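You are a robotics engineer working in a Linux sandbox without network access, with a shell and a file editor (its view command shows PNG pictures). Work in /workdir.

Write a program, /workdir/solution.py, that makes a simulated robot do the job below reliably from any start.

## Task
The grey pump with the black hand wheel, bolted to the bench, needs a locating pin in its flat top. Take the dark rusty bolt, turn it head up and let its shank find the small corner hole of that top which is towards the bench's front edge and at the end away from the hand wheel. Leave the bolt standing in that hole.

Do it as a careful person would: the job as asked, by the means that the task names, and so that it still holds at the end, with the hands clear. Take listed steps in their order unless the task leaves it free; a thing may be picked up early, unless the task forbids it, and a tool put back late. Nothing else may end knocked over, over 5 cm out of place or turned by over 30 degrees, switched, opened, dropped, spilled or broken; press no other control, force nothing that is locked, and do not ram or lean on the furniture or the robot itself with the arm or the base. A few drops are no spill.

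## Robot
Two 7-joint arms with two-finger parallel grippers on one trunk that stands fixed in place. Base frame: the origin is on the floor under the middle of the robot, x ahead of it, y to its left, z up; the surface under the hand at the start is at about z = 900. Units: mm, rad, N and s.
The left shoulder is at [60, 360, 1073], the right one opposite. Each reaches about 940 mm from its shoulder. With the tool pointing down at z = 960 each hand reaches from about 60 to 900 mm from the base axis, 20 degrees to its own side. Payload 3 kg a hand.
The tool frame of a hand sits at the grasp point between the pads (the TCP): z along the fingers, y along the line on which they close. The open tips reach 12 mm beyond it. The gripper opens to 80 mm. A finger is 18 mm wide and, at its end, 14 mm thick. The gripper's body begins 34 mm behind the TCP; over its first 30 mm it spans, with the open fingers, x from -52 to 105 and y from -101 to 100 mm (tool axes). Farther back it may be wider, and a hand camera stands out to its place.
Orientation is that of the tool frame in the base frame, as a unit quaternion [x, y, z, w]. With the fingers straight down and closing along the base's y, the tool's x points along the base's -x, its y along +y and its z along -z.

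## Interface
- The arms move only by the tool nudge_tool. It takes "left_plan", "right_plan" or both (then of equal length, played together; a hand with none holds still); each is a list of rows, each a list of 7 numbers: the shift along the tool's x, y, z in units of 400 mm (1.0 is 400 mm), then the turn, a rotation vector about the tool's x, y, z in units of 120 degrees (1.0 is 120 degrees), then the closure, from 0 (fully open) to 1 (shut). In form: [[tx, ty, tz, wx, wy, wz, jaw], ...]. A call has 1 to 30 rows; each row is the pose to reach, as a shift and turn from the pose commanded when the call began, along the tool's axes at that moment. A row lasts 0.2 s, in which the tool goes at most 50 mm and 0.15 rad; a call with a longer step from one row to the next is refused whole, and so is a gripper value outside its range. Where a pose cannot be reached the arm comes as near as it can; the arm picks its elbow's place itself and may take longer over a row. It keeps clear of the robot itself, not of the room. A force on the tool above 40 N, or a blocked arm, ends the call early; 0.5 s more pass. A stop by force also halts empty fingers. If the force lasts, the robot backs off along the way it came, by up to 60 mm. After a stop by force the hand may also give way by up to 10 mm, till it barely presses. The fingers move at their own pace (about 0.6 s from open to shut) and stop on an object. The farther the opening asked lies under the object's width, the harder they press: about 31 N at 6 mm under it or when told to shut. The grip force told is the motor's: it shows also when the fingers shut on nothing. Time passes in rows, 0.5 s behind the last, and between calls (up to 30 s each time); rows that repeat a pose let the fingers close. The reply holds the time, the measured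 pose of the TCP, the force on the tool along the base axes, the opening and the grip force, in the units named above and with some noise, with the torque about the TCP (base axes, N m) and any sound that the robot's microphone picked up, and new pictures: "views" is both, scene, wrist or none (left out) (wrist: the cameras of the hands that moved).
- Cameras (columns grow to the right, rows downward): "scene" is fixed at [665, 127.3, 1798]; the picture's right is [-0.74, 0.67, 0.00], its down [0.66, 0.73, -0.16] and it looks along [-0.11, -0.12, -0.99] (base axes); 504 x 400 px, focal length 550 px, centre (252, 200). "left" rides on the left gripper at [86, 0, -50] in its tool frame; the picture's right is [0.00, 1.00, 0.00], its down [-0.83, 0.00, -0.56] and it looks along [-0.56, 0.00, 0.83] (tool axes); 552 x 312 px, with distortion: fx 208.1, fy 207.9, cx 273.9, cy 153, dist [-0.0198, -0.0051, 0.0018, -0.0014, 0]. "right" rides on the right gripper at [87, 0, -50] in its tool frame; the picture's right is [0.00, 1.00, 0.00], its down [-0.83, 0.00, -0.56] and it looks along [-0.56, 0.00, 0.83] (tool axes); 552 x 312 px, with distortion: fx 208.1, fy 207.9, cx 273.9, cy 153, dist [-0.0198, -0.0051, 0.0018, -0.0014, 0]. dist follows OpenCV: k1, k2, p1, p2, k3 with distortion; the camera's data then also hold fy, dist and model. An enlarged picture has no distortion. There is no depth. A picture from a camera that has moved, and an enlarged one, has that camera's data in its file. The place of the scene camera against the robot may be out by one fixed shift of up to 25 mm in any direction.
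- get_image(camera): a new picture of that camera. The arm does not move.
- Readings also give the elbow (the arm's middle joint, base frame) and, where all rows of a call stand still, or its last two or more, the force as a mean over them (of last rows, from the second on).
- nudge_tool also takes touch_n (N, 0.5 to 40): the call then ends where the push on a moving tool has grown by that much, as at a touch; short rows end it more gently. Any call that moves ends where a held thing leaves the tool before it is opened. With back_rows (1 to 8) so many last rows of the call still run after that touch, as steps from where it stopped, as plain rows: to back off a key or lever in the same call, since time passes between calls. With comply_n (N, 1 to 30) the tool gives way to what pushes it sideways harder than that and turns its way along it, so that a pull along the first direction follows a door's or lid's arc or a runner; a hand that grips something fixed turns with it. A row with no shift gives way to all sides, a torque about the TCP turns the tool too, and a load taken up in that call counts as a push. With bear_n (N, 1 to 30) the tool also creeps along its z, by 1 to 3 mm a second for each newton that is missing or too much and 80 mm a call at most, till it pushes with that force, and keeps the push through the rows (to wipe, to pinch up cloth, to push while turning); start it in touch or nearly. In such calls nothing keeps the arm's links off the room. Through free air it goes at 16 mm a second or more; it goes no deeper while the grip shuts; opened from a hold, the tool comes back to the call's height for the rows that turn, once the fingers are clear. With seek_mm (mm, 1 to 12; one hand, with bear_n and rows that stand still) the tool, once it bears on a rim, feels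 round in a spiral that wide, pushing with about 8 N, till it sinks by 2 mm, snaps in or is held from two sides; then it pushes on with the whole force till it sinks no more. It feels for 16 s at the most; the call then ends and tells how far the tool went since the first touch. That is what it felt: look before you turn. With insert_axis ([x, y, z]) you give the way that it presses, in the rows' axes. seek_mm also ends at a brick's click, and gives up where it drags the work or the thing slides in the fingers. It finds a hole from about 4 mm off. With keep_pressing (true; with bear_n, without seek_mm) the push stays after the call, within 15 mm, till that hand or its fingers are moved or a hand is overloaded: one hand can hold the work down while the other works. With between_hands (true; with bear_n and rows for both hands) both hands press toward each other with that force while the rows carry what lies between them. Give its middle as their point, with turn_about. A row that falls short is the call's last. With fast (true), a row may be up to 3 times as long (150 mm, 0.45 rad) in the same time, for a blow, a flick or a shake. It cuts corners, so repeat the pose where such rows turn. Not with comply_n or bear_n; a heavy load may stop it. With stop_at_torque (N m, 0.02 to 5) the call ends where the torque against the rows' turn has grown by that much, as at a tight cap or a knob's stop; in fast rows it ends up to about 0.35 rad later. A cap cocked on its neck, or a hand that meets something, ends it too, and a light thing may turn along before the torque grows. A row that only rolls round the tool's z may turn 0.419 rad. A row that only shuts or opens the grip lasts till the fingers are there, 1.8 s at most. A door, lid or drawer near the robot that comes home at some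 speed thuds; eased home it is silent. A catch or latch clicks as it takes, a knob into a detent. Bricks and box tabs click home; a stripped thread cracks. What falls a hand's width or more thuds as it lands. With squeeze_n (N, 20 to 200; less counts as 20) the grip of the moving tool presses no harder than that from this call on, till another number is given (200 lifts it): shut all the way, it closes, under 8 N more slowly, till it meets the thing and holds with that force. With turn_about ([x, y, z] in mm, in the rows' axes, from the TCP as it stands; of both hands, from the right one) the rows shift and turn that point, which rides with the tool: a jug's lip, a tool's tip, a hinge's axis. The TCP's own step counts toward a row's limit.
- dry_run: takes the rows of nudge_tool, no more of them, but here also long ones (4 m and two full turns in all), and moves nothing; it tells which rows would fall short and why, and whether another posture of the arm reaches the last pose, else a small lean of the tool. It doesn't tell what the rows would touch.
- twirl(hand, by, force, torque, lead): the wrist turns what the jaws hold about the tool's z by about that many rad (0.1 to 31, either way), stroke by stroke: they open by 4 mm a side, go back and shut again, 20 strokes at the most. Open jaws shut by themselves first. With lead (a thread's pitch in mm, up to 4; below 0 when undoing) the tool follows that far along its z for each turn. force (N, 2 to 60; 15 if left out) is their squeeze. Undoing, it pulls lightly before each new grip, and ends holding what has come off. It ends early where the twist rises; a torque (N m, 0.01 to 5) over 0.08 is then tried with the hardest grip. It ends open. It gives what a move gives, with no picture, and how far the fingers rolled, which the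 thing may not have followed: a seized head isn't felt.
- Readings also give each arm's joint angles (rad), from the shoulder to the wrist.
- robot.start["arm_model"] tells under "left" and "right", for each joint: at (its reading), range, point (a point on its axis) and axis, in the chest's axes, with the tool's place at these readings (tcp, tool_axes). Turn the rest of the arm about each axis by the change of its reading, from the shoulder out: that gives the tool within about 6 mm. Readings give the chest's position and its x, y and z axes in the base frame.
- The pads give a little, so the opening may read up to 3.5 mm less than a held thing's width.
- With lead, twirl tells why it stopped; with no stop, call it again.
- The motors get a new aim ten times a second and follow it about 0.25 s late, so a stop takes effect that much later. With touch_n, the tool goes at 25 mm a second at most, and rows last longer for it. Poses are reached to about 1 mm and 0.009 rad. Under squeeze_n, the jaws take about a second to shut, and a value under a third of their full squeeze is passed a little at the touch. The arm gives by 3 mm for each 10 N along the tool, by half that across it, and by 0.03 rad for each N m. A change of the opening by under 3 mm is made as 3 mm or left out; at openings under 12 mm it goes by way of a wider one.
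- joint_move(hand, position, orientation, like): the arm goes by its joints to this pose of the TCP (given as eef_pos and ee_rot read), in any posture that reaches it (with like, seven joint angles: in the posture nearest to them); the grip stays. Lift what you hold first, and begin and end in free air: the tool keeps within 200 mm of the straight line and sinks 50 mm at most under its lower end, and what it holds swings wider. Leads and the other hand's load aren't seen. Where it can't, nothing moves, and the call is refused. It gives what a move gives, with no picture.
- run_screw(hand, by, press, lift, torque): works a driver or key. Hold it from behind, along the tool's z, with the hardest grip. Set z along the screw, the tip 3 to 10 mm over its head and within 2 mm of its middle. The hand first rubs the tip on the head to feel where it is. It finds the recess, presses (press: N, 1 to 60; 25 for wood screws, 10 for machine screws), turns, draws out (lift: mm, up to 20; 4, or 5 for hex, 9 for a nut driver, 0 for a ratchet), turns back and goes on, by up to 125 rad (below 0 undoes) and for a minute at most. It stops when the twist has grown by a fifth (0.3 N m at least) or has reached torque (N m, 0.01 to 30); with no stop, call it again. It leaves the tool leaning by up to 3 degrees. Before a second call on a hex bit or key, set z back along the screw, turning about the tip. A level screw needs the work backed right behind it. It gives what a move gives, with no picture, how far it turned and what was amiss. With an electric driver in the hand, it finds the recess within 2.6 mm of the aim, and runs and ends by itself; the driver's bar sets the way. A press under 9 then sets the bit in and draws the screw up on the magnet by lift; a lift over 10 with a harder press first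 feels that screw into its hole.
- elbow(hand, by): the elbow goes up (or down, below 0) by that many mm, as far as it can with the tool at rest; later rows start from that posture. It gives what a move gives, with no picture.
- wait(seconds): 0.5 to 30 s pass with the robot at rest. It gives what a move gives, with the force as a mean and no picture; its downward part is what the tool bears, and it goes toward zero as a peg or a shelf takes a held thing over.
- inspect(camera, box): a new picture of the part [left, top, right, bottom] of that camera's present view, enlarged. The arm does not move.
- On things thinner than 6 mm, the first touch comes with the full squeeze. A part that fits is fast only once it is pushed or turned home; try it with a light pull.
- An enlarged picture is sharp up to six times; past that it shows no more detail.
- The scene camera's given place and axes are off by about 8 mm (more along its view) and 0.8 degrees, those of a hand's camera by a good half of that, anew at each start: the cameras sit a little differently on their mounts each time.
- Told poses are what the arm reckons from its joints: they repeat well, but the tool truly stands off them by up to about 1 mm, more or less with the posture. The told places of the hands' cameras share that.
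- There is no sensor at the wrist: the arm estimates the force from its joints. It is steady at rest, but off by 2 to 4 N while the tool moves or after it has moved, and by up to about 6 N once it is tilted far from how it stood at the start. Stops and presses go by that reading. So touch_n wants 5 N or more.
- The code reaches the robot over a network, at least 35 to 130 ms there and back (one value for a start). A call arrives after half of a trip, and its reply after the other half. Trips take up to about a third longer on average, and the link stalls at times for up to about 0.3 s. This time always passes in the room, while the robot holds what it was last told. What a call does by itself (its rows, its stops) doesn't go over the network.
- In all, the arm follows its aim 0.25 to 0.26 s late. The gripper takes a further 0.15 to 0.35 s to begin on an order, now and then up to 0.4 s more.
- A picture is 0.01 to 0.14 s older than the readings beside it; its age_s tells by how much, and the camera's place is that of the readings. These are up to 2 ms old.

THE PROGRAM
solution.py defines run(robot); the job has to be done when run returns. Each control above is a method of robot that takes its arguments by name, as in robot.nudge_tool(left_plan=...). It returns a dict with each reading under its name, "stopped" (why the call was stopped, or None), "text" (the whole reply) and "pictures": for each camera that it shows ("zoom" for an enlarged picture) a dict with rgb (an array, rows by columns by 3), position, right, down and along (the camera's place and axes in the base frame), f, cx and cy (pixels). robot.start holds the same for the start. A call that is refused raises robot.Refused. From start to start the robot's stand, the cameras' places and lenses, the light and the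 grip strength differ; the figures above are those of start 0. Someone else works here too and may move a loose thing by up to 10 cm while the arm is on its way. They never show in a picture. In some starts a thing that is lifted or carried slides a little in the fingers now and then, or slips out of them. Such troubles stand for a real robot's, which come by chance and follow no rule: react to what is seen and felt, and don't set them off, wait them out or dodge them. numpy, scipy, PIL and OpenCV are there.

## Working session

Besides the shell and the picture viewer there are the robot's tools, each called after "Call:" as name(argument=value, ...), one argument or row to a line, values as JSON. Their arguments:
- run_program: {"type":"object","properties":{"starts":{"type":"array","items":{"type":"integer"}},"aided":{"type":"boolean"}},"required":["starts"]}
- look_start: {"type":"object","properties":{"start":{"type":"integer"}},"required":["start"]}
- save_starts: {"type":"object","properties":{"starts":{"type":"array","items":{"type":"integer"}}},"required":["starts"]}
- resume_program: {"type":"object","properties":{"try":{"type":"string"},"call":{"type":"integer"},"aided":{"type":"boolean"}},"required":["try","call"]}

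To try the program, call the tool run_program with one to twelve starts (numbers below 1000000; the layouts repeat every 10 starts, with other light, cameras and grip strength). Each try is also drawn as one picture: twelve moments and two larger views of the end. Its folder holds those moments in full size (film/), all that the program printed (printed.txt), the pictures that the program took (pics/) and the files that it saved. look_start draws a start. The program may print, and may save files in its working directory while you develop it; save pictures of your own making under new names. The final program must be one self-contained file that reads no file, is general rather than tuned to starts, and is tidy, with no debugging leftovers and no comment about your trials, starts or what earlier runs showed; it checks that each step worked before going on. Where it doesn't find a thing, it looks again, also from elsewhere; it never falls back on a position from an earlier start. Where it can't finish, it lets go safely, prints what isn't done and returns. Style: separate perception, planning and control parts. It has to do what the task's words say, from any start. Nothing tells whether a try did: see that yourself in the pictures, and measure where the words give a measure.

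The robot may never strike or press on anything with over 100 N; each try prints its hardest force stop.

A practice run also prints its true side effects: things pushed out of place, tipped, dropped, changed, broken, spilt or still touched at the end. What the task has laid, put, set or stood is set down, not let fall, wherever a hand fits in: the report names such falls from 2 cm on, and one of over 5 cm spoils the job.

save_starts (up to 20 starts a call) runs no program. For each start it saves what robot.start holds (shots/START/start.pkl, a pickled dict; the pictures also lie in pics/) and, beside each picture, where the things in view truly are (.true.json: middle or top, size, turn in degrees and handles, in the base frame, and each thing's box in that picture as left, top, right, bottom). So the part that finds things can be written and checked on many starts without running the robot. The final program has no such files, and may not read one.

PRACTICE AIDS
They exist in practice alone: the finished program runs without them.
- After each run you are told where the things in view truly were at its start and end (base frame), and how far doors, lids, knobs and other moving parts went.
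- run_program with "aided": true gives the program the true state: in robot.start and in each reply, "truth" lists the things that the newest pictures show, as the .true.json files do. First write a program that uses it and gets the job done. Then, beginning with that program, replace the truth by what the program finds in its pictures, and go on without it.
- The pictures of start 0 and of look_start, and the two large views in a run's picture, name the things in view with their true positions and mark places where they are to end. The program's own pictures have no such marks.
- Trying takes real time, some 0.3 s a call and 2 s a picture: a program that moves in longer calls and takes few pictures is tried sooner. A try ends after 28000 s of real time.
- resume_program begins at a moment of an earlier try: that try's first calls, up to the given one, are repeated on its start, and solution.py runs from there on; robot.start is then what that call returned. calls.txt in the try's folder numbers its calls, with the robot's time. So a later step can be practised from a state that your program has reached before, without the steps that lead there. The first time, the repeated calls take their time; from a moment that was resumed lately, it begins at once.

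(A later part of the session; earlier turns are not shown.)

View /workdir/dev/t1.png

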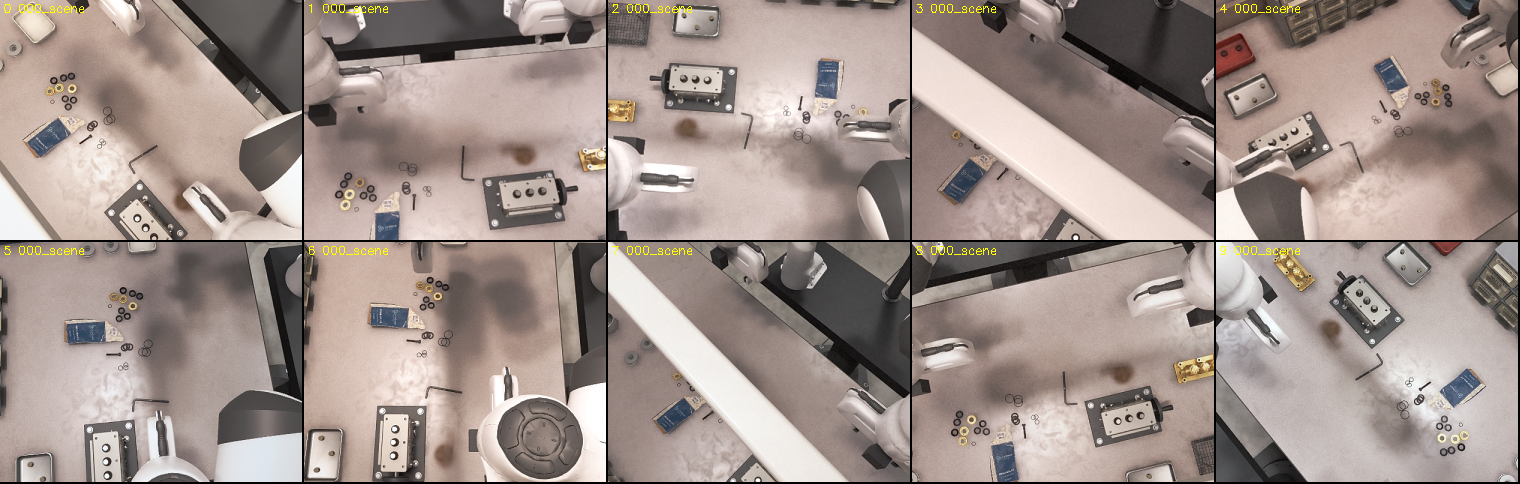

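Call:
run_program(
  starts=[20,21,22,23,24,25,26,27,28,29,30,31],
)

```text
start 20: the program ran to its end; ended at 356 s after 231 calls; force stops 0; side effects: none; picture: runs/009_start20/film.png
truly, at the start (base frame, mm): rusty bolt middle [716.0, -65.0, 904.0], turned -97.0 degrees; front right bolt hole top [718.0, 156.0, 970.0], turned -90.0 degrees; scuffed brass spacer middle [651.0, -200.0, 904.0], turned -70.0 degrees; water seal middle [630.0, -231.0, 902.0], turned 10.0 degrees; water seal middle [649.0, -242.0, 902.0], turned -50.0 degrees; oil seal middle [670.0, -173.0, 902.0], turned -90.0 degrees; clean brass spacer middle [678.0, -227.0, 904.0], turned -12.0 degrees; oil seal middle [685.0, -192.0, 902.0], turned -60.0 degrees; valve plug middle [660.0, 420.0, 951.0], turned -90.0 degrees; water seal middle [675.0, -253.0, 902.0], turned -90.0 degrees; oil seal middle [693.0, -168.0, 902.0], turned -82.0 degrees; large o-ring middle [619.0, -86.0, 901.0], turned 20.0 degrees; left pump plunger middle [740.0, 240.0, 987.0], slid to -0.0 (shut -4.0, open 4.0); clean brass spacer middle [703.0, -237.0, 904.0], turned -11.0 degrees; worn oil seal middle [740.0, 240.0, 984.0], turned -90.0 degrees; valve plug middle [660.0, 450.0, 951.0], turned -90.0 degrees
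truly, at the end (base frame, mm): rusty bolt middle [717.0, -64.0, 904.0], turned -97.0 degrees; front right bolt hole top [718.0, 156.0, 970.0], turned -90.0 degrees; back-up washer middle [685.0, -82.0, 902.0], turned -56.0 degrees; back-up washer middle [679.0, -84.0, 902.0], turned -73.0 degrees; small o-ring middle [700.0, -26.0, 901.0], turned -30.0 degrees; small o-ring middle [685.0, -34.0, 901.0], turned -90.0 degrees; small o-ring middle [686.0, -25.0, 902.0], turned 0.0 degrees; back-up washer middle [671.0, -83.0, 901.0], turned -90.0 degrees; torn carton flap middle [714.0, -126.0, 907.0], turned to -0.0 degrees (shut 0.0, open 120.0); large o-ring middle [636.0, -65.0, 901.0], turned 0.0 degrees; large o-ring middle [627.0, -63.0, 902.0], turned -70.0 degrees; large o-ring middle [619.0, -86.0, 901.0], turned 20.0 degrees; torn carton middle [793.0, -142.0, 907.0], turned -90.0 degrees; oil seal middle [693.0, -168.0, 902.0], turned -82.0 degrees; oil seal middle [670.0, -173.0, 902.0], turned -90.0 degrees; oil seal middle [685.0, -192.0, 902.0], turned -60.0 degrees
truly, parts that move: left pump plunger slides from -4 (shut) to 4 (open) mm: -0 at the start, -0 to -0 on the way, -0 at the end; right pump plunger slides from -4 (shut) to 4 (open) mm: -3.5 at the start, -3.5 to -3.5 on the way, -3.5 at the end; middle pump plunger slides from -4 (shut) to 4 (open) mm: 3.5 at the start, 3.5 to 3.5 on the way, 3.5 at the end; pump hand wheel turns from 0 (shut) to 360 (open) degrees: 0 at the start, 0 to 0 on the way, 0 at the end; torn carton flap turns from 0 (shut) to 120 (open) degrees: -0 at the start, -0 to -0 on the way, -0 at the end
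Trying again: the bolt was not seen in the fingers.
Trying again: the bolt was not seen in the fingers.
Trying again: the bolt was not seen in the fingers.
Trying again: the bolt was not seen in the fingers.
Trying again: the bolt was not seen in the fingers.
Trying again: the bolt was not seen in the fingers.
Not done: the bolt does not stand in the hole; every attempt failed.

start 21: the program ran to its end; ended at 371 s after 229 calls; force stops 0; side effects: none; picture: runs/009_start21/film.png
truly, at the start (base frame, mm): rusty bolt middle [766.0, -115.0, 904.0], turned -97.0 degrees; front right bolt hole top [768.0, 106.0, 970.0], turned -90.0 degrees; middle pump plunger middle [790.0, 160.0, 991.0], slid to 3.5 (shut -4.0, open 4.0); left pump plunger middle [790.0, 190.0, 987.0], slid to -0.0 (shut -4.0, open 4.0); worn oil seal middle [790.0, 190.0, 984.0], turned -90.0 degrees; worn oil seal middle [790.0, 160.0, 984.0], turned -40.0 degrees; worn oil seal middle [790.0, 130.0, 984.0], turned 10.0 degrees; right pump plunger middle [790.0, 130.0, 984.0], slid to -3.5 (shut -4.0, open 4.0); pump hand wheel middle [790.0, 246.0, 948.0], turned to 0.0 degrees (shut 0.0, open 360.0); valve plug middle [710.0, 370.0, 951.0], turned -90.0 degrees; scuffed brass spacer middle [701.0, -250.0, 904.0], turned -70.0 degrees; large o-ring middle [669.0, -136.0, 901.0], turned 20.0 degrees; water seal middle [680.0, -281.0, 902.0], turned 10.0 degrees; hex key middle [680.0, 35.0, 902.0], turned -10.0 degrees; large o-ring middle [677.0, -113.0, 902.0], turned -70.0 degrees; oil seal middle [720.0, -223.0, 902.0], turned -90.0 degrees
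truly, at the end (base frame, mm): rusty bolt middle [767.0, -112.0, 904.0], turned -98.0 degrees; front right bolt hole top [768.0, 106.0, 970.0], turned -90.0 degrees; back-up washer middle [735.0, -132.0, 902.0], turned -56.0 degrees; back-up washer middle [729.0, -134.0, 902.0], turned -73.0 degrees; small o-ring middle [750.0, -76.0, 901.0], turned -30.0 degrees; small o-ring middle [735.0, -84.0, 901.0], turned -90.0 degrees; small o-ring middle [736.0, -76.0, 902.0], turned 0.0 degrees; back-up washer middle [721.0, -133.0, 901.0], turned -90.0 degrees; torn carton flap middle [764.0, -176.0, 907.0], turned to -0.0 degrees (shut 0.0, open 120.0); large o-ring middle [686.0, -115.0, 901.0], turned 0.0 degrees; large o-ring middle [677.0, -113.0, 902.0], turned -70.0 degrees; large o-ring middle [669.0, -136.0, 901.0], turned 20.0 degrees; torn carton middle [843.0, -192.0, 907.0], turned -90.0 degrees; oil seal middle [743.0, -218.0, 902.0], turned -82.0 degrees; oil seal middle [720.0, -223.0, 902.0], turned -90.0 degrees; oil seal middle [735.0, -242.0, 902.0], turned -60.0 degrees
truly, parts that move: middle pump plunger slides from -4 (shut) to 4 (open) mm: 3.5 at the start, 3.5 to 3.5 on the way, 3.5 at the end; left pump plunger slides from -4 (shut) to 4 (open) mm: -0 at the start, -0 to -0 on the way, -0 at the end; right pump plunger slides from -4 (shut) to 4 (open) mm: -3.5 at the start, -3.5 to -3.5 on the way, -3.5 at the end; pump hand wheel turns from 0 (shut) to 360 (open) degrees: 0 at the start, 0 to 0 on the way, 0 at the end; torn carton flap turns from 0 (shut) to 120 (open) degrees: -0 at the start, -0 to -0 on the way, -0 at the end
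Trying again: the bolt was not seen in the fingers.
Trying again: the bolt was not seen in the fingers.
Trying again: the bolt was not seen in the fingers.
Trying again: the bolt was not seen in the fingers.
Trying again: the bolt was not seen in the fingers.
Trying again: the bolt was not seen in the fingers.
Not done: the bolt does not stand in the hole; every attempt failed.

start 22: the program ran to its end; ended at 359 s after 232 calls; force stops 0; side effects: none; picture: runs/009_start22/film.png
truly, at the start (base frame, mm): rusty bolt middle [716.0, -115.0, 904.0], turned -97.0 degrees; front right bolt hole top [718.0, 106.0, 970.0], turned -90.0 degrees; scuffed brass spacer middle [651.0, -250.0, 904.0], turned -70.0 degrees; water seal middle [630.0, -281.0, 902.0], turned 10.0 degrees; water seal middle [649.0, -292.0, 902.0], turned -50.0 degrees; clean brass spacer middle [678.0, -277.0, 904.0], turned -12.0 degrees; oil seal middle [670.0, -223.0, 902.0], turned -90.0 degrees; water seal middle [675.0, -303.0, 902.0], turned -90.0 degrees; oil seal middle [685.0, -242.0, 902.0], turned -60.0 degrees; oil seal middle [693.0, -218.0, 902.0], turned -82.0 degrees; clean brass spacer middle [703.0, -287.0, 904.0], turned -11.0 degrees; large o-ring middle [619.0, -136.0, 901.0], turned 20.0 degrees; torn carton flap middle [714.0, -176.0, 907.0], turned to -0.0 degrees (shut 0.0, open 120.0); back-up washer middle [671.0, -133.0, 901.0], turned -90.0 degrees; back-up washer middle [679.0, -134.0, 902.0], turned -73.0 degrees; large o-ring middle [627.0, -113.0, 902.0], turned -70.0 degrees
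truly, at the end (base frame, mm): rusty bolt middle [716.0, -117.0, 904.0], turned -99.0 degrees; front right bolt hole top [718.0, 106.0, 970.0], turned -90.0 degrees; back-up washer middle [685.0, -132.0, 902.0], turned -56.0 degrees; back-up washer middle [679.0, -134.0, 902.0], turned -73.0 degrees; small o-ring middle [685.0, -84.0, 901.0], turned -90.0 degrees; small o-ring middle [700.0, -76.0, 901.0], turned -30.0 degrees; back-up washer middle [671.0, -133.0, 901.0], turned -90.0 degrees; small o-ring middle [686.0, -75.0, 902.0], turned 0.0 degrees; torn carton flap middle [714.0, -176.0, 907.0], turned to -0.0 degrees (shut 0.0, open 120.0); large o-ring middle [636.0, -115.0, 901.0], turned 0.0 degrees; large o-ring middle [627.0, -113.0, 902.0], turned -70.0 degrees; large o-ring middle [619.0, -136.0, 901.0], turned 20.0 degrees; oil seal middle [693.0, -218.0, 902.0], turned -82.0 degrees; torn carton middle [793.0, -192.0, 907.0], turned -90.0 degrees; oil seal middle [670.0, -223.0, 902.0], turned -90.0 degrees; oil seal middle [685.0, -242.0, 902.0], turned -60.0 degrees
truly, parts that move: torn carton flap turns from 0 (shut) to 120 (open) degrees: -0 at the start, -0 to -0 on the way, -0 at the end; right pump plunger slides from -4 (shut) to 4 (open) mm: -3.5 at the start, -3.5 to -3.5 on the way, -3.5 at the end; middle pump plunger slides from -4 (shut) to 4 (open) mm: 3.5 at the start, 3.5 to 3.5 on the way, 3.5 at the end; left pump plunger slides from -4 (shut) to 4 (open) mm: -0 at the start, -0 to -0 on the way, -0 at the end; pump hand wheel turns from 0 (shut) to 360 (open) degrees: 0 at the start, 0 to 0 on the way, 0 at the end
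Trying again: the bolt was not seen in the fingers.
Trying again: the bolt was not seen in the fingers.
Trying again: the bolt was not seen in the fingers.
Trying again: the bolt was not seen in the fingers.
Trying again: the bolt was not seen in the fingers.
Trying again: the bolt was not seen in the fingers.
Not done: the bolt does not stand in the hole; every attempt failed.

start 23: the program ran to its end; ended at 52 s after 36 calls; force stops 0; side effects: none; picture: runs/009_start23/film.png
truly, at the start (base frame, mm): rusty bolt middle [716.0, -65.0, 904.0], turned -97.0 degrees; front right bolt hole top [718.0, 156.0, 970.0], turned -90.0 degrees; middle pump plunger middle [740.0, 210.0, 991.0], slid to 3.5 (shut -4.0, open 4.0); left pump plunger middle [740.0, 240.0, 987.0], slid to -0.0 (shut -4.0, open 4.0); worn oil seal middle [740.0, 210.0, 984.0], turned -40.0 degrees; worn oil seal middle [740.0, 240.0, 984.0], turned -90.0 degrees; worn oil seal middle [740.0, 180.0, 984.0], turned 10.0 degrees; right pump plunger middle [740.0, 180.0, 984.0], slid to -3.5 (shut -4.0, open 4.0); pump hand wheel middle [740.0, 296.0, 948.0], turned to 0.0 degrees (shut 0.0, open 360.0); water seal middle [630.0, -231.0, 902.0], turned 10.0 degrees; valve plug middle [660.0, 420.0, 951.0], turned -90.0 degrees; water seal middle [649.0, -242.0, 902.0], turned -50.0 degrees; scuffed brass spacer middle [651.0, -200.0, 904.0], turned -70.0 degrees; hex key middle [630.0, 85.0, 902.0], turned -10.0 degrees; water seal middle [675.0, -253.0, 902.0], turned -90.0 degrees; clean brass spacer middle [678.0, -227.0, 904.0], turned -12.0 degrees
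truly, at the end (base frame, mm): rusty bolt middle [718.0, 156.0, 990.0], turned 166.0 degrees; front right bolt hole top [718.0, 156.0, 970.0], turned -90.0 degrees; left pump plunger middle [740.0, 240.0, 987.0], slid to -0.0 (shut -4.0, open 4.0); middle pump plunger middle [740.0, 210.0, 991.0], slid to 3.5 (shut -4.0, open 4.0); worn oil seal middle [740.0, 240.0, 984.0], turned -90.0 degrees; worn oil seal middle [740.0, 210.0, 984.0], turned -40.0 degrees; hex key middle [630.0, 85.0, 902.0], turned -10.0 degrees; worn oil seal middle [740.0, 180.0, 984.0], turned 10.0 degrees; right pump plunger middle [740.0, 180.0, 984.0], slid to -3.5 (shut -4.0, open 4.0); back-up washer middle [685.0, -82.0, 902.0], turned -56.0 degrees; back-up washer middle [679.0, -84.0, 902.0], turned -73.0 degrees; back-up washer middle [671.0, -83.0, 901.0], turned -90.0 degrees; large o-ring middle [636.0, -65.0, 901.0], turned 0.0 degrees; large o-ring middle [627.0, -63.0, 902.0], turned -70.0 degrees; pump hand wheel middle [740.0, 296.0, 948.0], turned to 0.0 degrees (shut 0.0, open 360.0); large o-ring middle [619.0, -86.0, 901.0], turned 20.0 degrees
truly, parts that move: middle pump plunger slides from -4 (shut) to 4 (open) mm: 3.5 at the start, 3.5 to 3.5 on the way, 3.5 at the end; left pump plunger slides from -4 (shut) to 4 (open) mm: -0 at the start, -0 to -0 on the way, -0 at the end; right pump plunger slides from -4 (shut) to 4 (open) mm: -3.5 at the start, -3.5 to -3.5 on the way, -3.5 at the end; pump hand wheel turns from 0 (shut) to 360 (open) degrees: 0 at the start, 0 to 0 on the way, 0 at the end; torn carton flap turns from 0 (shut) to 120 (open) degrees: -0 at the start, -0 to -0 on the way, -0 at the end
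Done: the bolt stands head up in the pump's front corner hole.

start 24: the program ran to its end; ended at 355 s after 231 calls; force stops 0; side effects: none; picture: runs/009_start24/film.png
truly, at the start (base frame, mm): rusty bolt middle [766.0, -115.0, 904.0], turned -97.0 degrees; front right bolt hole top [768.0, 106.0, 970.0], turned -90.0 degrees; valve plug middle [710.0, 370.0, 951.0], turned -90.0 degrees; left pump plunger middle [790.0, 190.0, 987.0], slid to -0.0 (shut -4.0, open 4.0); worn oil seal middle [790.0, 190.0, 984.0], turned -90.0 degrees; middle pump plunger middle [790.0, 160.0, 991.0], slid to 3.5 (shut -4.0, open 4.0); valve plug middle [710.0, 400.0, 951.0], turned -90.0 degrees; worn oil seal middle [790.0, 160.0, 984.0], turned -40.0 degrees; water seal middle [680.0, -281.0, 902.0], turned 10.0 degrees; worn oil seal middle [790.0, 130.0, 984.0], turned 10.0 degrees; right pump plunger middle [790.0, 130.0, 984.0], slid to -3.5 (shut -4.0, open 4.0); large o-ring middle [669.0, -136.0, 901.0], turned 20.0 degrees; scuffed brass spacer middle [701.0, -250.0, 904.0], turned -70.0 degrees; pump hand wheel middle [790.0, 246.0, 948.0], turned to 0.0 degrees (shut 0.0, open 360.0); valve plug middle [710.0, 430.0, 951.0], turned -90.0 degrees; water seal middle [699.0, -292.0, 902.0], turned -50.0 degrees
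truly, at the end (base frame, mm): rusty bolt middle [771.0, -112.0, 904.0], turned -98.0 degrees; front right bolt hole top [768.0, 106.0, 970.0], turned -90.0 degrees; back-up washer middle [735.0, -132.0, 902.0], turned -56.0 degrees; small o-ring middle [750.0, -76.0, 901.0], turned -30.0 degrees; back-up washer middle [729.0, -134.0, 902.0], turned -73.0 degrees; small o-ring middle [735.0, -84.0, 901.0], turned -90.0 degrees; small o-ring middle [736.0, -76.0, 902.0], turned 0.0 degrees; back-up washer middle [721.0, -133.0, 901.0], turned -90.0 degrees; torn carton flap middle [764.0, -176.0, 907.0], turned to -0.0 degrees (shut 0.0, open 120.0); large o-ring middle [686.0, -115.0, 901.0], turned 0.0 degrees; large o-ring middle [677.0, -113.0, 902.0], turned -70.0 degrees; large o-ring middle [669.0, -136.0, 901.0], turned 20.0 degrees; torn carton middle [843.0, -192.0, 907.0], turned -90.0 degrees; oil seal middle [743.0, -218.0, 902.0], turned -82.0 degrees; oil seal middle [720.0, -223.0, 902.0], turned -90.0 degrees; oil seal middle [735.0, -242.0, 902.0], turned -60.0 degrees
truly, parts that move: left pump plunger slides from -4 (shut) to 4 (open) mm: -0 at the start, -0 to -0 on the way, -0 at the end; middle pump plunger slides from -4 (shut) to 4 (open) mm: 3.5 at the start, 3.5 to 3.5 on the way, 3.5 at the end; right pump plunger slides from -4 (shut) to 4 (open) mm: -3.5 at the start, -3.5 to -3.5 on the way, -3.5 at the end; pump hand wheel turns from 0 (shut) to 360 (open) degrees: 0 at the start, 0 to 0 on the way, 0 at the end; torn carton flap turns from 0 (shut) to 120 (open) degrees: -0 at the start, -0 to -0 on the way, -0 at the end
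Trying again: the bolt was not seen in the fingers.
Trying again: the bolt was not seen in the fingers.
Trying again: the bolt was not seen in the fingers.
Trying again: the bolt was not seen in the fingers.
Trying again: the bolt was not seen in the fingers.
Trying again: the bolt was not seen in the fingers.
Not done: the bolt does not stand in the hole; every attempt failed.

start 25: the program ran to its end; ended at 354 s after 233 calls; force stops 0; side effects: none; picture: runs/009_start25/film.png
truly, at the start (base frame, mm): rusty bolt middle [716.0, -115.0, 904.0], turned -97.0 degrees; front right bolt hole top [718.0, 106.0, 970.0], turned -90.0 degrees; scuffed brass spacer middle [651.0, -250.0, 904.0], turned -70.0 degrees; water seal middle [630.0, -281.0, 902.0], turned 10.0 degrees; large o-ring middle [619.0, -136.0, 901.0], turned 20.0 degrees; oil seal middle [670.0, -223.0, 902.0], turned -90.0 degrees; water seal middle [649.0, -292.0, 902.0], turned -50.0 degrees; oil seal middle [685.0, -242.0, 902.0], turned -60.0 degrees; large o-ring middle [627.0, -113.0, 902.0], turned -70.0 degrees; clean brass spacer middle [678.0, -277.0, 904.0], turned -12.0 degrees; large o-ring middle [636.0, -115.0, 901.0], turned 0.0 degrees; oil seal middle [693.0, -218.0, 902.0], turned -82.0 degrees; water seal middle [675.0, -303.0, 902.0], turned -90.0 degrees; back-up washer middle [671.0, -133.0, 901.0], turned -90.0 degrees; back-up washer middle [679.0, -134.0, 902.0], turned -73.0 degrees; torn carton flap middle [714.0, -176.0, 907.0], turned to -0.0 degrees (shut 0.0, open 120.0)
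truly, at the end (base frame, mm): rusty bolt middle [719.0, -112.0, 904.0], turned -102.0 degrees; front right bolt hole top [718.0, 106.0, 970.0], turned -90.0 degrees; back-up washer middle [685.0, -132.0, 902.0], turned -56.0 degrees; small o-ring middle [700.0, -76.0, 901.0], turned -30.0 degrees; back-up washer middle [679.0, -134.0, 902.0], turned -73.0 degrees; small o-ring middle [685.0, -84.0, 901.0], turned -90.0 degrees; small o-ring middle [686.0, -75.0, 902.0], turned 0.0 degrees; back-up washer middle [671.0, -133.0, 901.0], turned -90.0 degrees; torn carton flap middle [714.0, -176.0, 907.0], turned to -0.0 degrees (shut 0.0, open 120.0); large o-ring middle [636.0, -115.0, 901.0], turned 0.0 degrees; large o-ring middle [627.0, -113.0, 902.0], turned -70.0 degrees; large o-ring middle [619.0, -136.0, 901.0], turned 20.0 degrees; torn carton middle [793.0, -192.0, 907.0], turned -90.0 degrees; oil seal middle [693.0, -218.0, 902.0], turned -82.0 degrees; oil seal middle [670.0, -223.0, 902.0], turned -90.0 degrees; oil seal middle [685.0, -242.0, 902.0], turned -60.0 degrees
truly, parts that move: torn carton flap turns from 0 (shut) to 120 (open) degrees: -0 at the start, -0 to -0 on the way, -0 at the end; right pump plunger slides from -4 (shut) to 4 (open) mm: -3.5 at the start, -3.5 to -3.5 on the way, -3.5 at the end; middle pump plunger slides from -4 (shut) to 4 (open) mm: 3.5 at the start, 3.5 to 3.5 on the way, 3.5 at the end; left pump plunger slides from -4 (shut) to 4 (open) mm: -0 at the start, -0 to -0 on the way, -0 at the end; pump hand wheel turns from 0 (shut) to 360 (open) degrees: 0 at the start, 0 to 0 on the way, 0 at the end
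Trying again: the bolt was not seen in the fingers.
Trying again: the bolt was not seen in the fingers.
Trying again: the bolt was not seen in the fingers.
Trying again: the bolt was not seen in the fingers.
Trying again: the bolt was not seen in the fingers.
Trying again: the bolt was not seen in the fingers.
Not done: the bolt does not stand in the hole; every attempt failed.

start 26: the program ran to its end; ended at 357 s after 237 calls; force stops 0; side effects: none; picture: runs/009_start26/film.png
truly, at the start (base frame, mm): rusty bolt middle [716.0, -65.0, 904.0], turned -97.0 degrees; front right bolt hole top [718.0, 156.0, 970.0], turned -90.0 degrees; left pump plunger middle [740.0, 240.0, 987.0], slid to -0.0 (shut -4.0, open 4.0); valve plug middle [660.0, 420.0, 951.0], turned -90.0 degrees; worn oil seal middle [740.0, 240.0, 984.0], turned -90.0 degrees; middle pump plunger middle [740.0, 210.0, 991.0], slid to 3.5 (shut -4.0, open 4.0); valve plug middle [660.0, 450.0, 951.0], turned -90.0 degrees; worn oil seal middle [740.0, 210.0, 984.0], turned -40.0 degrees; pump hand wheel middle [740.0, 296.0, 948.0], turned to 0.0 degrees (shut 0.0, open 360.0); valve plug middle [660.0, 480.0, 951.0], turned -90.0 degrees; worn oil seal middle [740.0, 180.0, 984.0], turned 10.0 degrees; right pump plunger middle [740.0, 180.0, 984.0], slid to -3.5 (shut -4.0, open 4.0); brass pump head middle [660.0, 450.0, 924.0], turned -90.0 degrees; scuffed brass spacer middle [651.0, -200.0, 904.0], turned -70.0 degrees; water seal middle [630.0, -231.0, 902.0], turned 10.0 degrees; oil seal middle [670.0, -173.0, 902.0], turned -90.0 degrees
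truly, at the end (base frame, mm): rusty bolt middle [717.0, -64.0, 904.0], turned -99.0 degrees; front right bolt hole top [718.0, 156.0, 970.0], turned -90.0 degrees; back-up washer middle [685.0, -82.0, 902.0], turned -56.0 degrees; back-up washer middle [679.0, -84.0, 902.0], turned -73.0 degrees; small o-ring middle [700.0, -26.0, 901.0], turned -30.0 degrees; small o-ring middle [685.0, -34.0, 901.0], turned -90.0 degrees; small o-ring middle [686.0, -25.0, 902.0], turned 0.0 degrees; back-up washer middle [671.0, -83.0, 901.0], turned -90.0 degrees; torn carton flap middle [714.0, -126.0, 907.0], turned to -0.0 degrees (shut 0.0, open 120.0); large o-ring middle [636.0, -65.0, 901.0], turned 0.0 degrees; large o-ring middle [627.0, -63.0, 902.0], turned -70.0 degrees; large o-ring middle [619.0, -86.0, 901.0], turned 20.0 degrees; torn carton middle [793.0, -142.0, 907.0], turned -90.0 degrees; oil seal middle [693.0, -168.0, 902.0], turned -82.0 degrees; oil seal middle [670.0, -173.0, 902.0], turned -90.0 degrees; oil seal middle [685.0, -192.0, 902.0], turned -60.0 degrees
truly, parts that move: left pump plunger slides from -4 (shut) to 4 (open) mm: -0 at the start, -0 to -0 on the way, -0 at the end; middle pump plunger slides from -4 (shut) to 4 (open) mm: 3.5 at the start, 3.5 to 3.5 on the way, 3.5 at the end; pump hand wheel turns from 0 (shut) to 360 (open) degrees: 0 at the start, 0 to 0 on the way, 0 at the end; right pump plunger slides from -4 (shut) to 4 (open) mm: -3.5 at the start, -3.5 to -3.5 on the way, -3.5 at the end; torn carton flap turns from 0 (shut) to 120 (open) degrees: -0 at the start, -0 to -0 on the way, -0 at the end
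Trying again: the bolt was not seen in the fingers.
Trying again: the bolt was not seen in the fingers.
Trying again: the bolt was not seen in the fingers.
Trying again: the bolt was not seen in the fingers.
Trying again: the bolt was not seen in the fingers.
Trying again: the bolt was not seen in the fingers.
Not done: the bolt does not stand in the hole; every attempt failed.

start 27: the program ran to its end; ended at 376 s after 236 calls; force stops 0; side effects: none; picture: runs/009_start27/film.png
truly, at the start (base frame, mm): rusty bolt middle [766.0, -115.0, 904.0], turned -97.0 degrees; front right bolt hole top [768.0, 106.0, 970.0], turned -90.0 degrees; left pump plunger middle [790.0, 190.0, 987.0], slid to -0.0 (shut -4.0, open 4.0); worn oil seal middle [790.0, 190.0, 984.0], turned -90.0 degrees; middle pump plunger middle [790.0, 160.0, 991.0], slid to 3.5 (shut -4.0, open 4.0); worn oil seal middle [790.0, 160.0, 984.0], turned -40.0 degrees; valve plug middle [710.0, 370.0, 951.0], turned -90.0 degrees; worn oil seal middle [790.0, 130.0, 984.0], turned 10.0 degrees; right pump plunger middle [790.0, 130.0, 984.0], slid to -3.5 (shut -4.0, open 4.0); valve plug middle [710.0, 400.0, 951.0], turned -90.0 degrees; pump hand wheel middle [790.0, 246.0, 948.0], turned to 0.0 degrees (shut 0.0, open 360.0); valve plug middle [710.0, 430.0, 951.0], turned -90.0 degrees; scuffed brass spacer middle [701.0, -250.0, 904.0], turned -70.0 degrees; water seal middle [680.0, -281.0, 902.0], turned 10.0 degrees; brass pump head middle [710.0, 400.0, 924.0], turned -90.0 degrees; water seal middle [699.0, -292.0, 902.0], turned -50.0 degrees
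truly, at the end (base frame, mm): rusty bolt middle [767.0, -115.0, 904.0], turned -100.0 degrees; front right bolt hole top [768.0, 106.0, 970.0], turned -90.0 degrees; back-up washer middle [735.0, -132.0, 902.0], turned -56.0 degrees; back-up washer middle [729.0, -134.0, 902.0], turned -73.0 degrees; small o-ring middle [750.0, -76.0, 901.0], turned -30.0 degrees; small o-ring middle [735.0, -84.0, 901.0], turned -90.0 degrees; small o-ring middle [736.0, -76.0, 902.0], turned 0.0 degrees; back-up washer middle [721.0, -133.0, 901.0], turned -90.0 degrees; torn carton flap middle [764.0, -176.0, 907.0], turned to -0.0 degrees (shut 0.0, open 120.0); large o-ring middle [686.0, -115.0, 901.0], turned 0.0 degrees; large o-ring middle [677.0, -113.0, 902.0], turned -70.0 degrees; large o-ring middle [669.0, -136.0, 901.0], turned 20.0 degrees; torn carton middle [843.0, -192.0, 907.0], turned -90.0 degrees; oil seal middle [743.0, -218.0, 902.0], turned -82.0 degrees; oil seal middle [720.0, -223.0, 902.0], turned -90.0 degrees; oil seal middle [735.0, -242.0, 902.0], turned -60.0 degrees
truly, parts that move: left pump plunger slides from -4 (shut) to 4 (open) mm: -0 at the start, -0 to -0 on the way, -0 at the end; middle pump plunger slides from -4 (shut) to 4 (open) mm: 3.5 at the start, 3.5 to 3.5 on the way, 3.5 at the end; right pump plunger slides from -4 (shut) to 4 (open) mm: -3.5 at the start, -3.5 to -3.5 on the way, -3.5 at the end; pump hand wheel turns from 0 (shut) to 360 (open) degrees: 0 at the start, 0 to 0 on the way, 0 at the end; torn carton flap turns from 0 (shut) to 120 (open) degrees: -0 at the start, -0 to -0 on the way, -0 at the end
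Trying again: the bolt was not seen in the fingers.
Trying again: the bolt was not seen in the fingers.
Trying again: the bolt was not seen in the fingers.
Trying again: the bolt was not seen in the fingers.
Trying again: the bolt was not seen in the fingers.
Trying again: the bolt was not seen in the fingers.
Not done: the bolt does not stand in the hole; every attempt failed.

start 28: the program ran to its end; ended at 361 s after 231 calls; force stops 0; side effects: none; picture: runs/009_start28/film.png
truly, at the start (base frame, mm): rusty bolt middle [716.0, -115.0, 904.0], turned -97.0 degrees; front right bolt hole top [718.0, 106.0, 970.0], turned -90.0 degrees; left pump plunger middle [740.0, 190.0, 987.0], slid to -0.0 (shut -4.0, open 4.0); worn oil seal middle [740.0, 190.0, 984.0], turned -90.0 degrees; middle pump plunger middle [740.0, 160.0, 991.0], slid to 3.5 (shut -4.0, open 4.0); worn oil seal middle [740.0, 160.0, 984.0], turned -40.0 degrees; worn oil seal middle [740.0, 130.0, 984.0], turned 10.0 degrees; right pump plunger middle [740.0, 130.0, 984.0], slid to -3.5 (shut -4.0, open 4.0); pump hand wheel middle [740.0, 246.0, 948.0], turned to 0.0 degrees (shut 0.0, open 360.0); valve plug middle [660.0, 370.0, 951.0], turned -90.0 degrees; water seal middle [630.0, -281.0, 902.0], turned 10.0 degrees; valve plug middle [660.0, 400.0, 951.0], turned -90.0 degrees; scuffed brass spacer middle [651.0, -250.0, 904.0], turned -70.0 degrees; large o-ring middle [619.0, -136.0, 901.0], turned 20.0 degrees; water seal middle [649.0, -292.0, 902.0], turned -50.0 degrees; oil seal middle [670.0, -223.0, 902.0], turned -90.0 degrees
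truly, at the end (base frame, mm): rusty bolt middle [717.0, -115.0, 904.0], turned -99.0 degrees; front right bolt hole top [718.0, 106.0, 970.0], turned -90.0 degrees; back-up washer middle [685.0, -132.0, 902.0], turned -56.0 degrees; back-up washer middle [679.0, -134.0, 902.0], turned -73.0 degrees; small o-ring middle [700.0, -76.0, 901.0], turned -30.0 degrees; small o-ring middle [685.0, -84.0, 901.0], turned -90.0 degrees; small o-ring middle [686.0, -75.0, 902.0], turned 0.0 degrees; back-up washer middle [671.0, -133.0, 901.0], turned -90.0 degrees; torn carton flap middle [714.0, -176.0, 907.0], turned to -0.0 degrees (shut 0.0, open 120.0); large o-ring middle [636.0, -115.0, 901.0], turned 0.0 degrees; large o-ring middle [627.0, -113.0, 902.0], turned -70.0 degrees; large o-ring middle [619.0, -136.0, 901.0], turned 20.0 degrees; torn carton middle [793.0, -192.0, 907.0], turned -90.0 degrees; oil seal middle [693.0, -218.0, 902.0], turned -82.0 degrees; oil seal middle [670.0, -223.0, 902.0], turned -90.0 degrees; oil seal middle [685.0, -242.0, 902.0], turned -60.0 degrees
truly, parts that move: left pump plunger slides from -4 (shut) to 4 (open) mm: -0 at the start, -0 to -0 on the way, -0 at the end; middle pump plunger slides from -4 (shut) to 4 (open) mm: 3.5 at the start, 3.5 to 3.5 on the way, 3.5 at the end; right pump plunger slides from -4 (shut) to 4 (open) mm: -3.5 at the start, -3.5 to -3.5 on the way, -3.5 at the end; pump hand wheel turns from 0 (shut) to 360 (open) degrees: 0 at the start, 0 to 0 on the way, 0 at the end; torn carton flap turns from 0 (shut) to 120 (open) degrees: -0 at the start, -0 to -0 on the way, -0 at the end
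Trying again: the bolt was not seen in the fingers.
Trying again: the bolt was not seen in the fingers.
Trying again: the bolt was not seen in the fingers.
Trying again: the bolt was not seen in the fingers.
Trying again: the bolt was not seen in the fingers.
Trying again: the bolt was not seen in the fingers.
Not done: the bolt does not stand in the hole; every attempt failed.

start 29: the program ran to its end; ended at 328 s after 212 calls; force stops 0; side effects: none; picture: runs/009_start29/film.png
truly, at the start (base frame, mm): rusty bolt middle [716.0, -65.0, 904.0], turned -97.0 degrees; front right bolt hole top [718.0, 156.0, 970.0], turned -90.0 degrees; left pump plunger middle [740.0, 240.0, 987.0], slid to -0.0 (shut -4.0, open 4.0); worn oil seal middle [740.0, 240.0, 984.0], turned -90.0 degrees; middle pump plunger middle [740.0, 210.0, 991.0], slid to 3.5 (shut -4.0, open 4.0); worn oil seal middle [740.0, 210.0, 984.0], turned -40.0 degrees; valve plug middle [660.0, 420.0, 951.0], turned -90.0 degrees; valve plug middle [660.0, 450.0, 951.0], turned -90.0 degrees; worn oil seal middle [740.0, 180.0, 984.0], turned 10.0 degrees; right pump plunger middle [740.0, 180.0, 984.0], slid to -3.5 (shut -4.0, open 4.0); pump hand wheel middle [740.0, 296.0, 948.0], turned to 0.0 degrees (shut 0.0, open 360.0); valve plug middle [660.0, 480.0, 951.0], turned -90.0 degrees; scuffed brass spacer middle [651.0, -200.0, 904.0], turned -70.0 degrees; water seal middle [630.0, -231.0, 902.0], turned 10.0 degrees; oil seal middle [670.0, -173.0, 902.0], turned -90.0 degrees; large o-ring middle [619.0, -86.0, 901.0], turned 20.0 degrees
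truly, at the end (base frame, mm): rusty bolt middle [716.0, -64.0, 904.0], turned -98.0 degrees; front right bolt hole top [718.0, 156.0, 970.0], turned -90.0 degrees; back-up washer middle [685.0, -82.0, 902.0], turned -56.0 degrees; back-up washer middle [679.0, -84.0, 902.0], turned -73.0 degrees; small o-ring middle [700.0, -26.0, 901.0], turned -30.0 degrees; small o-ring middle [685.0, -34.0, 901.0], turned -90.0 degrees; small o-ring middle [686.0, -25.0, 902.0], turned 0.0 degrees; back-up washer middle [671.0, -83.0, 901.0], turned -90.0 degrees; torn carton flap middle [714.0, -126.0, 907.0], turned to -0.0 degrees (shut 0.0, open 120.0); large o-ring middle [636.0, -65.0, 901.0], turned 0.0 degrees; large o-ring middle [627.0, -63.0, 902.0], turned -70.0 degrees; large o-ring middle [619.0, -86.0, 901.0], turned 20.0 degrees; oil seal middle [693.0, -168.0, 902.0], turned -82.0 degrees; torn carton middle [793.0, -142.0, 907.0], turned -90.0 degrees; oil seal middle [670.0, -173.0, 902.0], turned -90.0 degrees; oil seal middle [685.0, -192.0, 902.0], turned -60.0 degrees
truly, parts that move: left pump plunger slides from -4 (shut) to 4 (open) mm: -0 at the start, -0 to -0 on the way, -0 at the end; middle pump plunger slides from -4 (shut) to 4 (open) mm: 3.5 at the start, 3.5 to 3.5 on the way, 3.5 at the end; right pump plunger slides from -4 (shut) to 4 (open) mm: -3.5 at the start, -3.5 to -3.5 on the way, -3.5 at the end; pump hand wheel turns from 0 (shut) to 360 (open) degrees: 0 at the start, 0 to 0 on the way, 0 at the end; torn carton flap turns from 0 (shut) to 120 (open) degrees: -0 at the start, -0 to -0 on the way, -0 at the end
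Trying again: the bolt was not seen in the fingers.
Trying again: the bolt was not seen in the fingers.
Trying again: the bolt was not seen in the fingers.
Trying again: the bolt was not seen in the fingers.
Trying again: the fingers did not close on the shank.
Trying again: the bolt was not seen in the fingers.
Not done: the bolt does not stand in the hole; every attempt failed.

start 30: the program ran to its end; ended at 362 s after 231 calls; force stops 0; side effects: none; picture: runs/009_start30/film.png
truly, at the start (base frame, mm): rusty bolt middle [716.0, -65.0, 904.0], turned -97.0 degrees; front right bolt hole top [718.0, 156.0, 970.0], turned -90.0 degrees; left pump plunger middle [740.0, 240.0, 987.0], slid to -0.0 (shut -4.0, open 4.0); middle pump plunger middle [740.0, 210.0, 991.0], slid to 3.5 (shut -4.0, open 4.0); worn oil seal middle [740.0, 240.0, 984.0], turned -90.0 degrees; worn oil seal middle [740.0, 210.0, 984.0], turned -40.0 degrees; worn oil seal middle [740.0, 180.0, 984.0], turned 10.0 degrees; right pump plunger middle [740.0, 180.0, 984.0], slid to -3.5 (shut -4.0, open 4.0); pump hand wheel middle [740.0, 296.0, 948.0], turned to 0.0 degrees (shut 0.0, open 360.0); valve plug middle [660.0, 420.0, 951.0], turned -90.0 degrees; valve plug middle [660.0, 450.0, 951.0], turned -90.0 degrees; valve plug middle [660.0, 480.0, 951.0], turned -90.0 degrees; brass pump head middle [660.0, 450.0, 924.0], turned -90.0 degrees; water seal middle [649.0, -242.0, 902.0], turned -50.0 degrees; water seal middle [675.0, -253.0, 902.0], turned -90.0 degrees; water seal middle [630.0, -231.0, 902.0], turned 10.0 degrees
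truly, at the end (base frame, mm): rusty bolt middle [719.0, -64.0, 904.0], turned -95.0 degrees; front right bolt hole top [718.0, 156.0, 970.0], turned -90.0 degrees; back-up washer middle [685.0, -82.0, 902.0], turned -56.0 degrees; back-up washer middle [679.0, -84.0, 902.0], turned -73.0 degrees; small o-ring middle [700.0, -26.0, 901.0], turned -30.0 degrees; small o-ring middle [685.0, -34.0, 901.0], turned -90.0 degrees; small o-ring middle [686.0, -25.0, 902.0], turned 0.0 degrees; back-up washer middle [671.0, -83.0, 901.0], turned -90.0 degrees; torn carton flap middle [714.0, -126.0, 907.0], turned to -0.0 degrees (shut 0.0, open 120.0); large o-ring middle [636.0, -65.0, 901.0], turned 0.0 degrees; large o-ring middle [627.0, -63.0, 902.0], turned -70.0 degrees; large o-ring middle [619.0, -86.0, 901.0], turned 20.0 degrees; torn carton middle [793.0, -142.0, 907.0], turned -90.0 degrees; oil seal middle [693.0, -168.0, 902.0], turned -82.0 degrees; oil seal middle [670.0, -173.0, 902.0], turned -90.0 degrees; oil seal middle [685.0, -192.0, 902.0], turned -60.0 degrees
truly, parts that move: left pump plunger slides from -4 (shut) to 4 (open) mm: -0 at the start, -0 to -0 on the way, -0 at the end; middle pump plunger slides from -4 (shut) to 4 (open) mm: 3.5 at the start, 3.5 to 3.5 on the way, 3.5 at the end; right pump plunger slides from -4 (shut) to 4 (open) mm: -3.5 at the start, -3.5 to -3.5 on the way, -3.5 at the end; pump hand wheel turns from 0 (shut) to 360 (open) degrees: 0 at the start, 0 to 0 on the way, 0 at the end; press ram slides from 0 (shut) to 50 (open) mm: -0 at the start, -0 to -0 on the way, -0 at the end; torn carton flap turns from 0 (shut) to 120 (open) degrees: -0 at the start, -0 to -0 on the way, -0 at the end
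Trying again: the bolt was not seen in the fingers.
Trying again: the bolt was not seen in the fingers.
Trying again: the bolt was not seen in the fingers.
Trying again: the bolt was not seen in the fingers.
Trying again: the bolt was not seen in the fingers.
Trying again: the bolt was not seen in the fingers.
Not done: the bolt does not stand in the hole; every attempt failed.

start 31: the program ran to its end; ended at 47 s after 32 calls; force stops 0; side effects: none; picture: runs/009_start31/film.png
truly, at the start (base frame, mm): rusty bolt middle [766.0, -115.0, 904.0], turned -97.0 degrees; front right bolt hole top [768.0, 106.0, 970.0], turned -90.0 degrees; left pump plunger middle [790.0, 190.0, 987.0], slid to -0.0 (shut -4.0, open 4.0); worn oil seal middle [790.0, 190.0, 984.0], turned -90.0 degrees; middle pump plunger middle [790.0, 160.0, 991.0], slid to 3.5 (shut -4.0, open 4.0); valve plug middle [710.0, 370.0, 951.0], turned -90.0 degrees; worn oil seal middle [790.0, 160.0, 984.0], turned -40.0 degrees; worn oil seal middle [790.0, 130.0, 984.0], turned 10.0 degrees; right pump plunger middle [790.0, 130.0, 984.0], slid to -3.5 (shut -4.0, open 4.0); valve plug middle [710.0, 400.0, 951.0], turned -90.0 degrees; pump hand wheel middle [790.0, 246.0, 948.0], turned to 0.0 degrees (shut 0.0, open 360.0); valve plug middle [710.0, 430.0, 951.0], turned -90.0 degrees; brass pump head middle [710.0, 400.0, 924.0], turned -90.0 degrees; hex key middle [680.0, 35.0, 902.0], turned -10.0 degrees; water seal middle [680.0, -281.0, 902.0], turned 10.0 degrees; scuffed brass spacer middle [701.0, -250.0, 904.0], turned -70.0 degrees
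truly, at the end (base frame, mm): rusty bolt middle [768.0, 106.0, 990.0], turned 165.0 degrees; front right bolt hole top [768.0, 106.0, 970.0], turned -90.0 degrees; left pump plunger middle [790.0, 190.0, 987.0], slid to -0.0 (shut -4.0, open 4.0); middle pump plunger middle [790.0, 160.0, 991.0], slid to 3.5 (shut -4.0, open 4.0); worn oil seal middle [790.0, 190.0, 984.0], turned -90.0 degrees; worn oil seal middle [790.0, 160.0, 984.0], turned -40.0 degrees; hex key middle [680.0, 35.0, 902.0], turned -10.0 degrees; back-up washer middle [735.0, -132.0, 902.0], turned -56.0 degrees; worn oil seal middle [790.0, 130.0, 984.0], turned 10.0 degrees; right pump plunger middle [790.0, 130.0, 984.0], slid to -3.5 (shut -4.0, open 4.0); back-up washer middle [729.0, -134.0, 902.0], turned -73.0 degrees; back-up washer middle [721.0, -133.0, 901.0], turned -90.0 degrees; large o-ring middle [686.0, -115.0, 901.0], turned 0.0 degrees; large o-ring middle [677.0, -113.0, 902.0], turned -70.0 degrees; large o-ring middle [669.0, -136.0, 901.0], turned 20.0 degrees; pump hand wheel middle [790.0, 246.0, 948.0], turned to 0.0 degrees (shut 0.0, open 360.0)
truly, parts that move: left pump plunger slides from -4 (shut) to 4 (open) mm: -0 at the start, -0 to -0 on the way, -0 at the end; middle pump plunger slides from -4 (shut) to 4 (open) mm: 3.5 at the start, 3.5 to 3.5 on the way, 3.5 at the end; right pump plunger slides from -4 (shut) to 4 (open) mm: -3.5 at the start, -3.5 to -3.5 on the way, -3.5 at the end; pump hand wheel turns from 0 (shut) to 360 (open) degrees: 0 at the start, 0 to 0 on the way, 0 at the end; torn carton flap turns from 0 (shut) to 120 (open) degrees: -0 at the start, -0 to -0 on the way, -0 at the end
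Done: the bolt stands head up in the pump's front corner hole.
```

```bash
cd /workdir; sed -n '1,52p' runs/009_start20/out.txt | cut -c1-150; for s in 21 22 23 31; do grep -m4 -A1 '   holes.*\[. . ' runs/009_start$s/out.txt | cut -c1-100 | tr '\n' '|'; echo; done
```

```text
   1.4   play l 4  -> [ 480.2  400.3 1230.4] e [0.14 0.21 0.28] w 79.9 F [1.4, -1.4, 0.0] q7 -0.075 
   3.4   play r 7  -> [ 470.3 -199.6 1079.9] e [ 0.21  0.28 -0.07] w 79.9 F [-0.3, -2.6, -0.1] q7 0.271 
   3.4 mount 1 [ 3.48  2.25 -6.9 ]
   7.0   play r 11  -> [ 649.7  110.1 1129.5] e [-0.21  0.07 -0.35] w 79.9 F [-0.6, -2.9, -0.9] q7 0.199 
   7.0    holes 3 [1 1 1 1 1]
   7.0 pump 3 (array([717.35, 156.16, 981.9 ]), array([1., 0.]))
   9.7   play r 7  -> [ 660.2  -90.  1089.9] e [ 0.14  0.   -0.07] w 79.9 F [-1.7, -1.4, 0.0] q7 0.449 
   9.7 spot 4 [(0.91, [714.0, -65.0]), (0.79, [671.0, 80.0]), (0.66, [644.0, -407.0]), (0.65, [761.0, 158.0]), (0.64, [598.0, 74.0]), (0.64, [647.0, 6
   9.7    fit 5 [715.21 -64.46 904.02] [-0.99  0.12  0.06] 0.9
   9.7    fit 5 [713.86 -64.28 904.02] [ 0.99 -0.14  0.06] 0.54
  12.2   play r 3  -> [ 711.6  -63.9 1041.8] e [-0.1   0.1  -0.21] w 15.8 F [-1.1, -1.5, 0.0] q7 0.576 
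  13.8   play r 5  -> [712.3 -63.9 946.5] e [ 0.39  0.1  -0.42] w 15.8 F [-1.0, -1.0, -0.6] q7 0.583 
  13.8    fit 6 [716.25 -65.23 904.02] [-0.99  0.12  0.06] 1.0
  13.8    fit 6 [717.99 -65.41 904.02] [ 0.99 -0.11  0.06] 0.63
  16.0   play r 7 {'touch_n': 12} -> [712.4 -65.2 919.3] e [-0.26 -0.27  0.14] w 15.8 F [0.7, -1.3, 0.8] q7 0.578 
  16.0    fit 7 [716.39 -65.28 904.02] [-0.99  0.12  0.06] 0.99
  16.0    fit 7 [718.7  -65.55 904.02] [ 0.99 -0.11  0.06] 0.61
  19.2   play r 14 {'touch_n': 5.0} -> [712.9 -64.4 912.6] e [0. 0. 0.] w 15.8 F [0.3, -2.6, -0.5] q7 0.579 stopped in row 12 (right hand): the force 
  19.2 felt True [712.9 -64.4 912.6] 
  20.1   play r 2  -> [712.9 -64.4 912.6] e [ 0.    0.   -0.28] w 15.8 F [0.2, -2.6, -0.6] q7 0.579 
  22.1   play r 5  -> [713.  -64.5 912.6] e [ 0.07 -0.07 -0.2 ] w 4.6 F [1.3, -1.8, -0.6] q7 0.583 
  23.9   play r 6  -> [ 712.4  -64.2 1032. ] e [-0.37  0.16  0.07] w 4.6 F [0.9, -3.0, -0.8] q7 0.574 
  28.3   play r 19  -> [ 700.9  -33.7 1031.8] e [ 0.06 -0.41 -0.07] w 4.6 F [0.4, 0.6, 0.1] q7 0.805 
  30.9   play r 6  -> [ 717.6  147.  1043.1] e [ 0.68 -0.59 -0.53] w 4.6 F [-1.3, 1.2, 0.7] q7 0.916 
  32.6   play r 2  -> [ 717.1  147.8 1044.1] e [ 0.33 -0.03  0.17] w 4.6 F [-0.4, -0.5, 1.2] q7 0.916 
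  32.6    holes 8 [1]
  32.6 hole 8 [717.24 156.23 981.9 ]
  34.9   play r 8 {'touch_n': 12} -> [ 716.3  148.1 1012.5] e [-0.15  0.14 -0.25] w 4.6 F [0.8, 2.2, 1.2] q7 0.871 
  37.1   play l 8  -> [ 607.4  238.7 1079.8] e [-0.39  0.1  -0.33] w 79.9 F [1.4, -0.8, 1.8] q7 -0.665 
  37.1    holes 9 [1 1 1 1 1]
  37.1 register 9 [ 5.85 -2.57  6.45]
  37.1    holes 10 [1 1 1 1 1]
  37.1 register 10 [-0.74  0.1   0.17]
  37.1    fit 10 [ 716.96  155.87 1008.13] [ 0.   -0.01  1.  ] 0.91
  37.1 held 10 (array([-23.88,   0.  ,   9.28]), np.float64(3.6), array([-0.3 , -0.22,  6.24]))
  38.8   play r 2 {'touch_n': 12} -> [ 716.2  148.  1012.6] e [-0.26 -0.34 -0.5 ] w 4.6 F [0.6, 0.9, -0.6] q7 0.869 
  38.8    holes 11 [1 1 1 1 1]
  38.8 register 11 [-0.11 -0.01 -0.09]
  38.8    fit 11 [ 716.89  156.06 1008.31] [ 0. -0.  1.] 0.93
  38.8 held 11 (array([-23.8 ,   0.  ,   9.52]), np.float64(3.4), array([-0.38, -0.08,  6.41]))
  41.7   play r 21 {'touch_n': 6} -> [ 716.   148.3 1006.2] e [0. 0. 0.] w 4.6 F [0.6, 1.3, 2.9] q7 0.855 stopped in row 11 (right hand): the force on
  41.7 felt True [ 716.   148.3 1006.2] [-0.5   0.16 -0.01]
  42.9   play r 3  -> [ 716.1  148.2 1013.4] e [ 0.07 -0.07  0.12] w 4.6 F [-2.3, 1.1, 1.3] q7 0.866 
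  43.9   play r 2 {'touch_n': 12} -> [ 717.2  148.5 1012.6] e [-0.03  0.26 -0.44] w 4.6 F [-0.6, 1.9, -0.5] q7 0.881 
  43.9    holes 12 [1 1 1 1 1]
  43.9 register 12 [ 0.   -0.03 -0.28]
  43.9    fit 12 [ 717.94  156.91 1008.92] [0.   0.01 1.  ] 0.9
  43.9 held 12 (array([-23.06,   0.  ,   9.9 ]), np.float64(3.5), array([0.61, 0.57, 7.02]))
  45.1   play r 2 {'touch_n': 12} -> [ 717.3  148.4 1012.7] e [0.07 0.47 0.12] w 4.6 F [-0.6, 1.9, -0.7] q7 0.881 
  45.1    holes 13 [1 1 1 1 1]
  45.1 register 13 [ 0.06  0.09 -0.71]
  45.1    fit 13 [ 718.16  157.88 1010.16] [0.01 0.01 1.  ] 0.84
   7.9    holes 3 [1 1 1 1 1]|   7.9 pump 3 (array([768.28, 105.4 , 982.44]), array([ 1., -0.]))|--|  36.8    holes 9 [1 1 1 1 1]|  36.8 register 9 [ 1.7  -1.17  0.75]|  36.8    holes 10 [1 1 1 1 1]|  36.8 register 10 [-0.06  0.03  0.28]|--|  38.8    holes 11 [1 1 1 1 1]|  38.8 register 11 [-0.01  0.05  0.12]|
   7.2    holes 3 [1 1 1 1 1]|   7.2 pump 3 (array([718.16, 105.41, 982.41]), array([ 1., -0.]))|--|  35.4    holes 9 [1 1 1 1 1]|  35.4 register 9 [ 1.74 -2.7  -5.57]|  35.4    holes 10 [1 1 1 1 1]|  35.4 register 10 [ 0.44 -0.08  0.01]|--|  37.1    holes 11 [1 1 1 1 1]|  37.1 register 11 [ 0.17 -0.02 -0.08]|
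   7.5    holes 3 [1 1 1 1 1]|   7.5 pump 3 (array([718.06, 155.3 , 982.05]), array([ 1., -0.]))|--|  35.3    holes 9 [1 1 1 1 1]|  35.3 register 9 [-3.12 -1.22  0.96]|  35.3    holes 10 [1 1 1 1 1]|  35.3 register 10 [ 0.25 -0.44  0.02]|--|  36.9    holes 11 [1 1 1 1 1]|  36.9 register 11 [-0.05 -0.15  0.04]|
   7.6    holes 3 [1 1 1 1 1]|   7.6 pump 3 (array([768.34, 105.34, 981.77]), array([1., 0.]))|--|  35.1    holes 9 [1 1 1 1 1]|  35.1 register 9 [  4.46  -6.53 -10.2 ]|  35.1    holes 10 [1 1 1 1 1]|  35.1 register 10 [-0.09  0.12 -0.  ]|--|  36.8    holes 11 [1 1 1 1 1]|  36.8 register 11 [-0.12 -0.   -0.1 ]|
```

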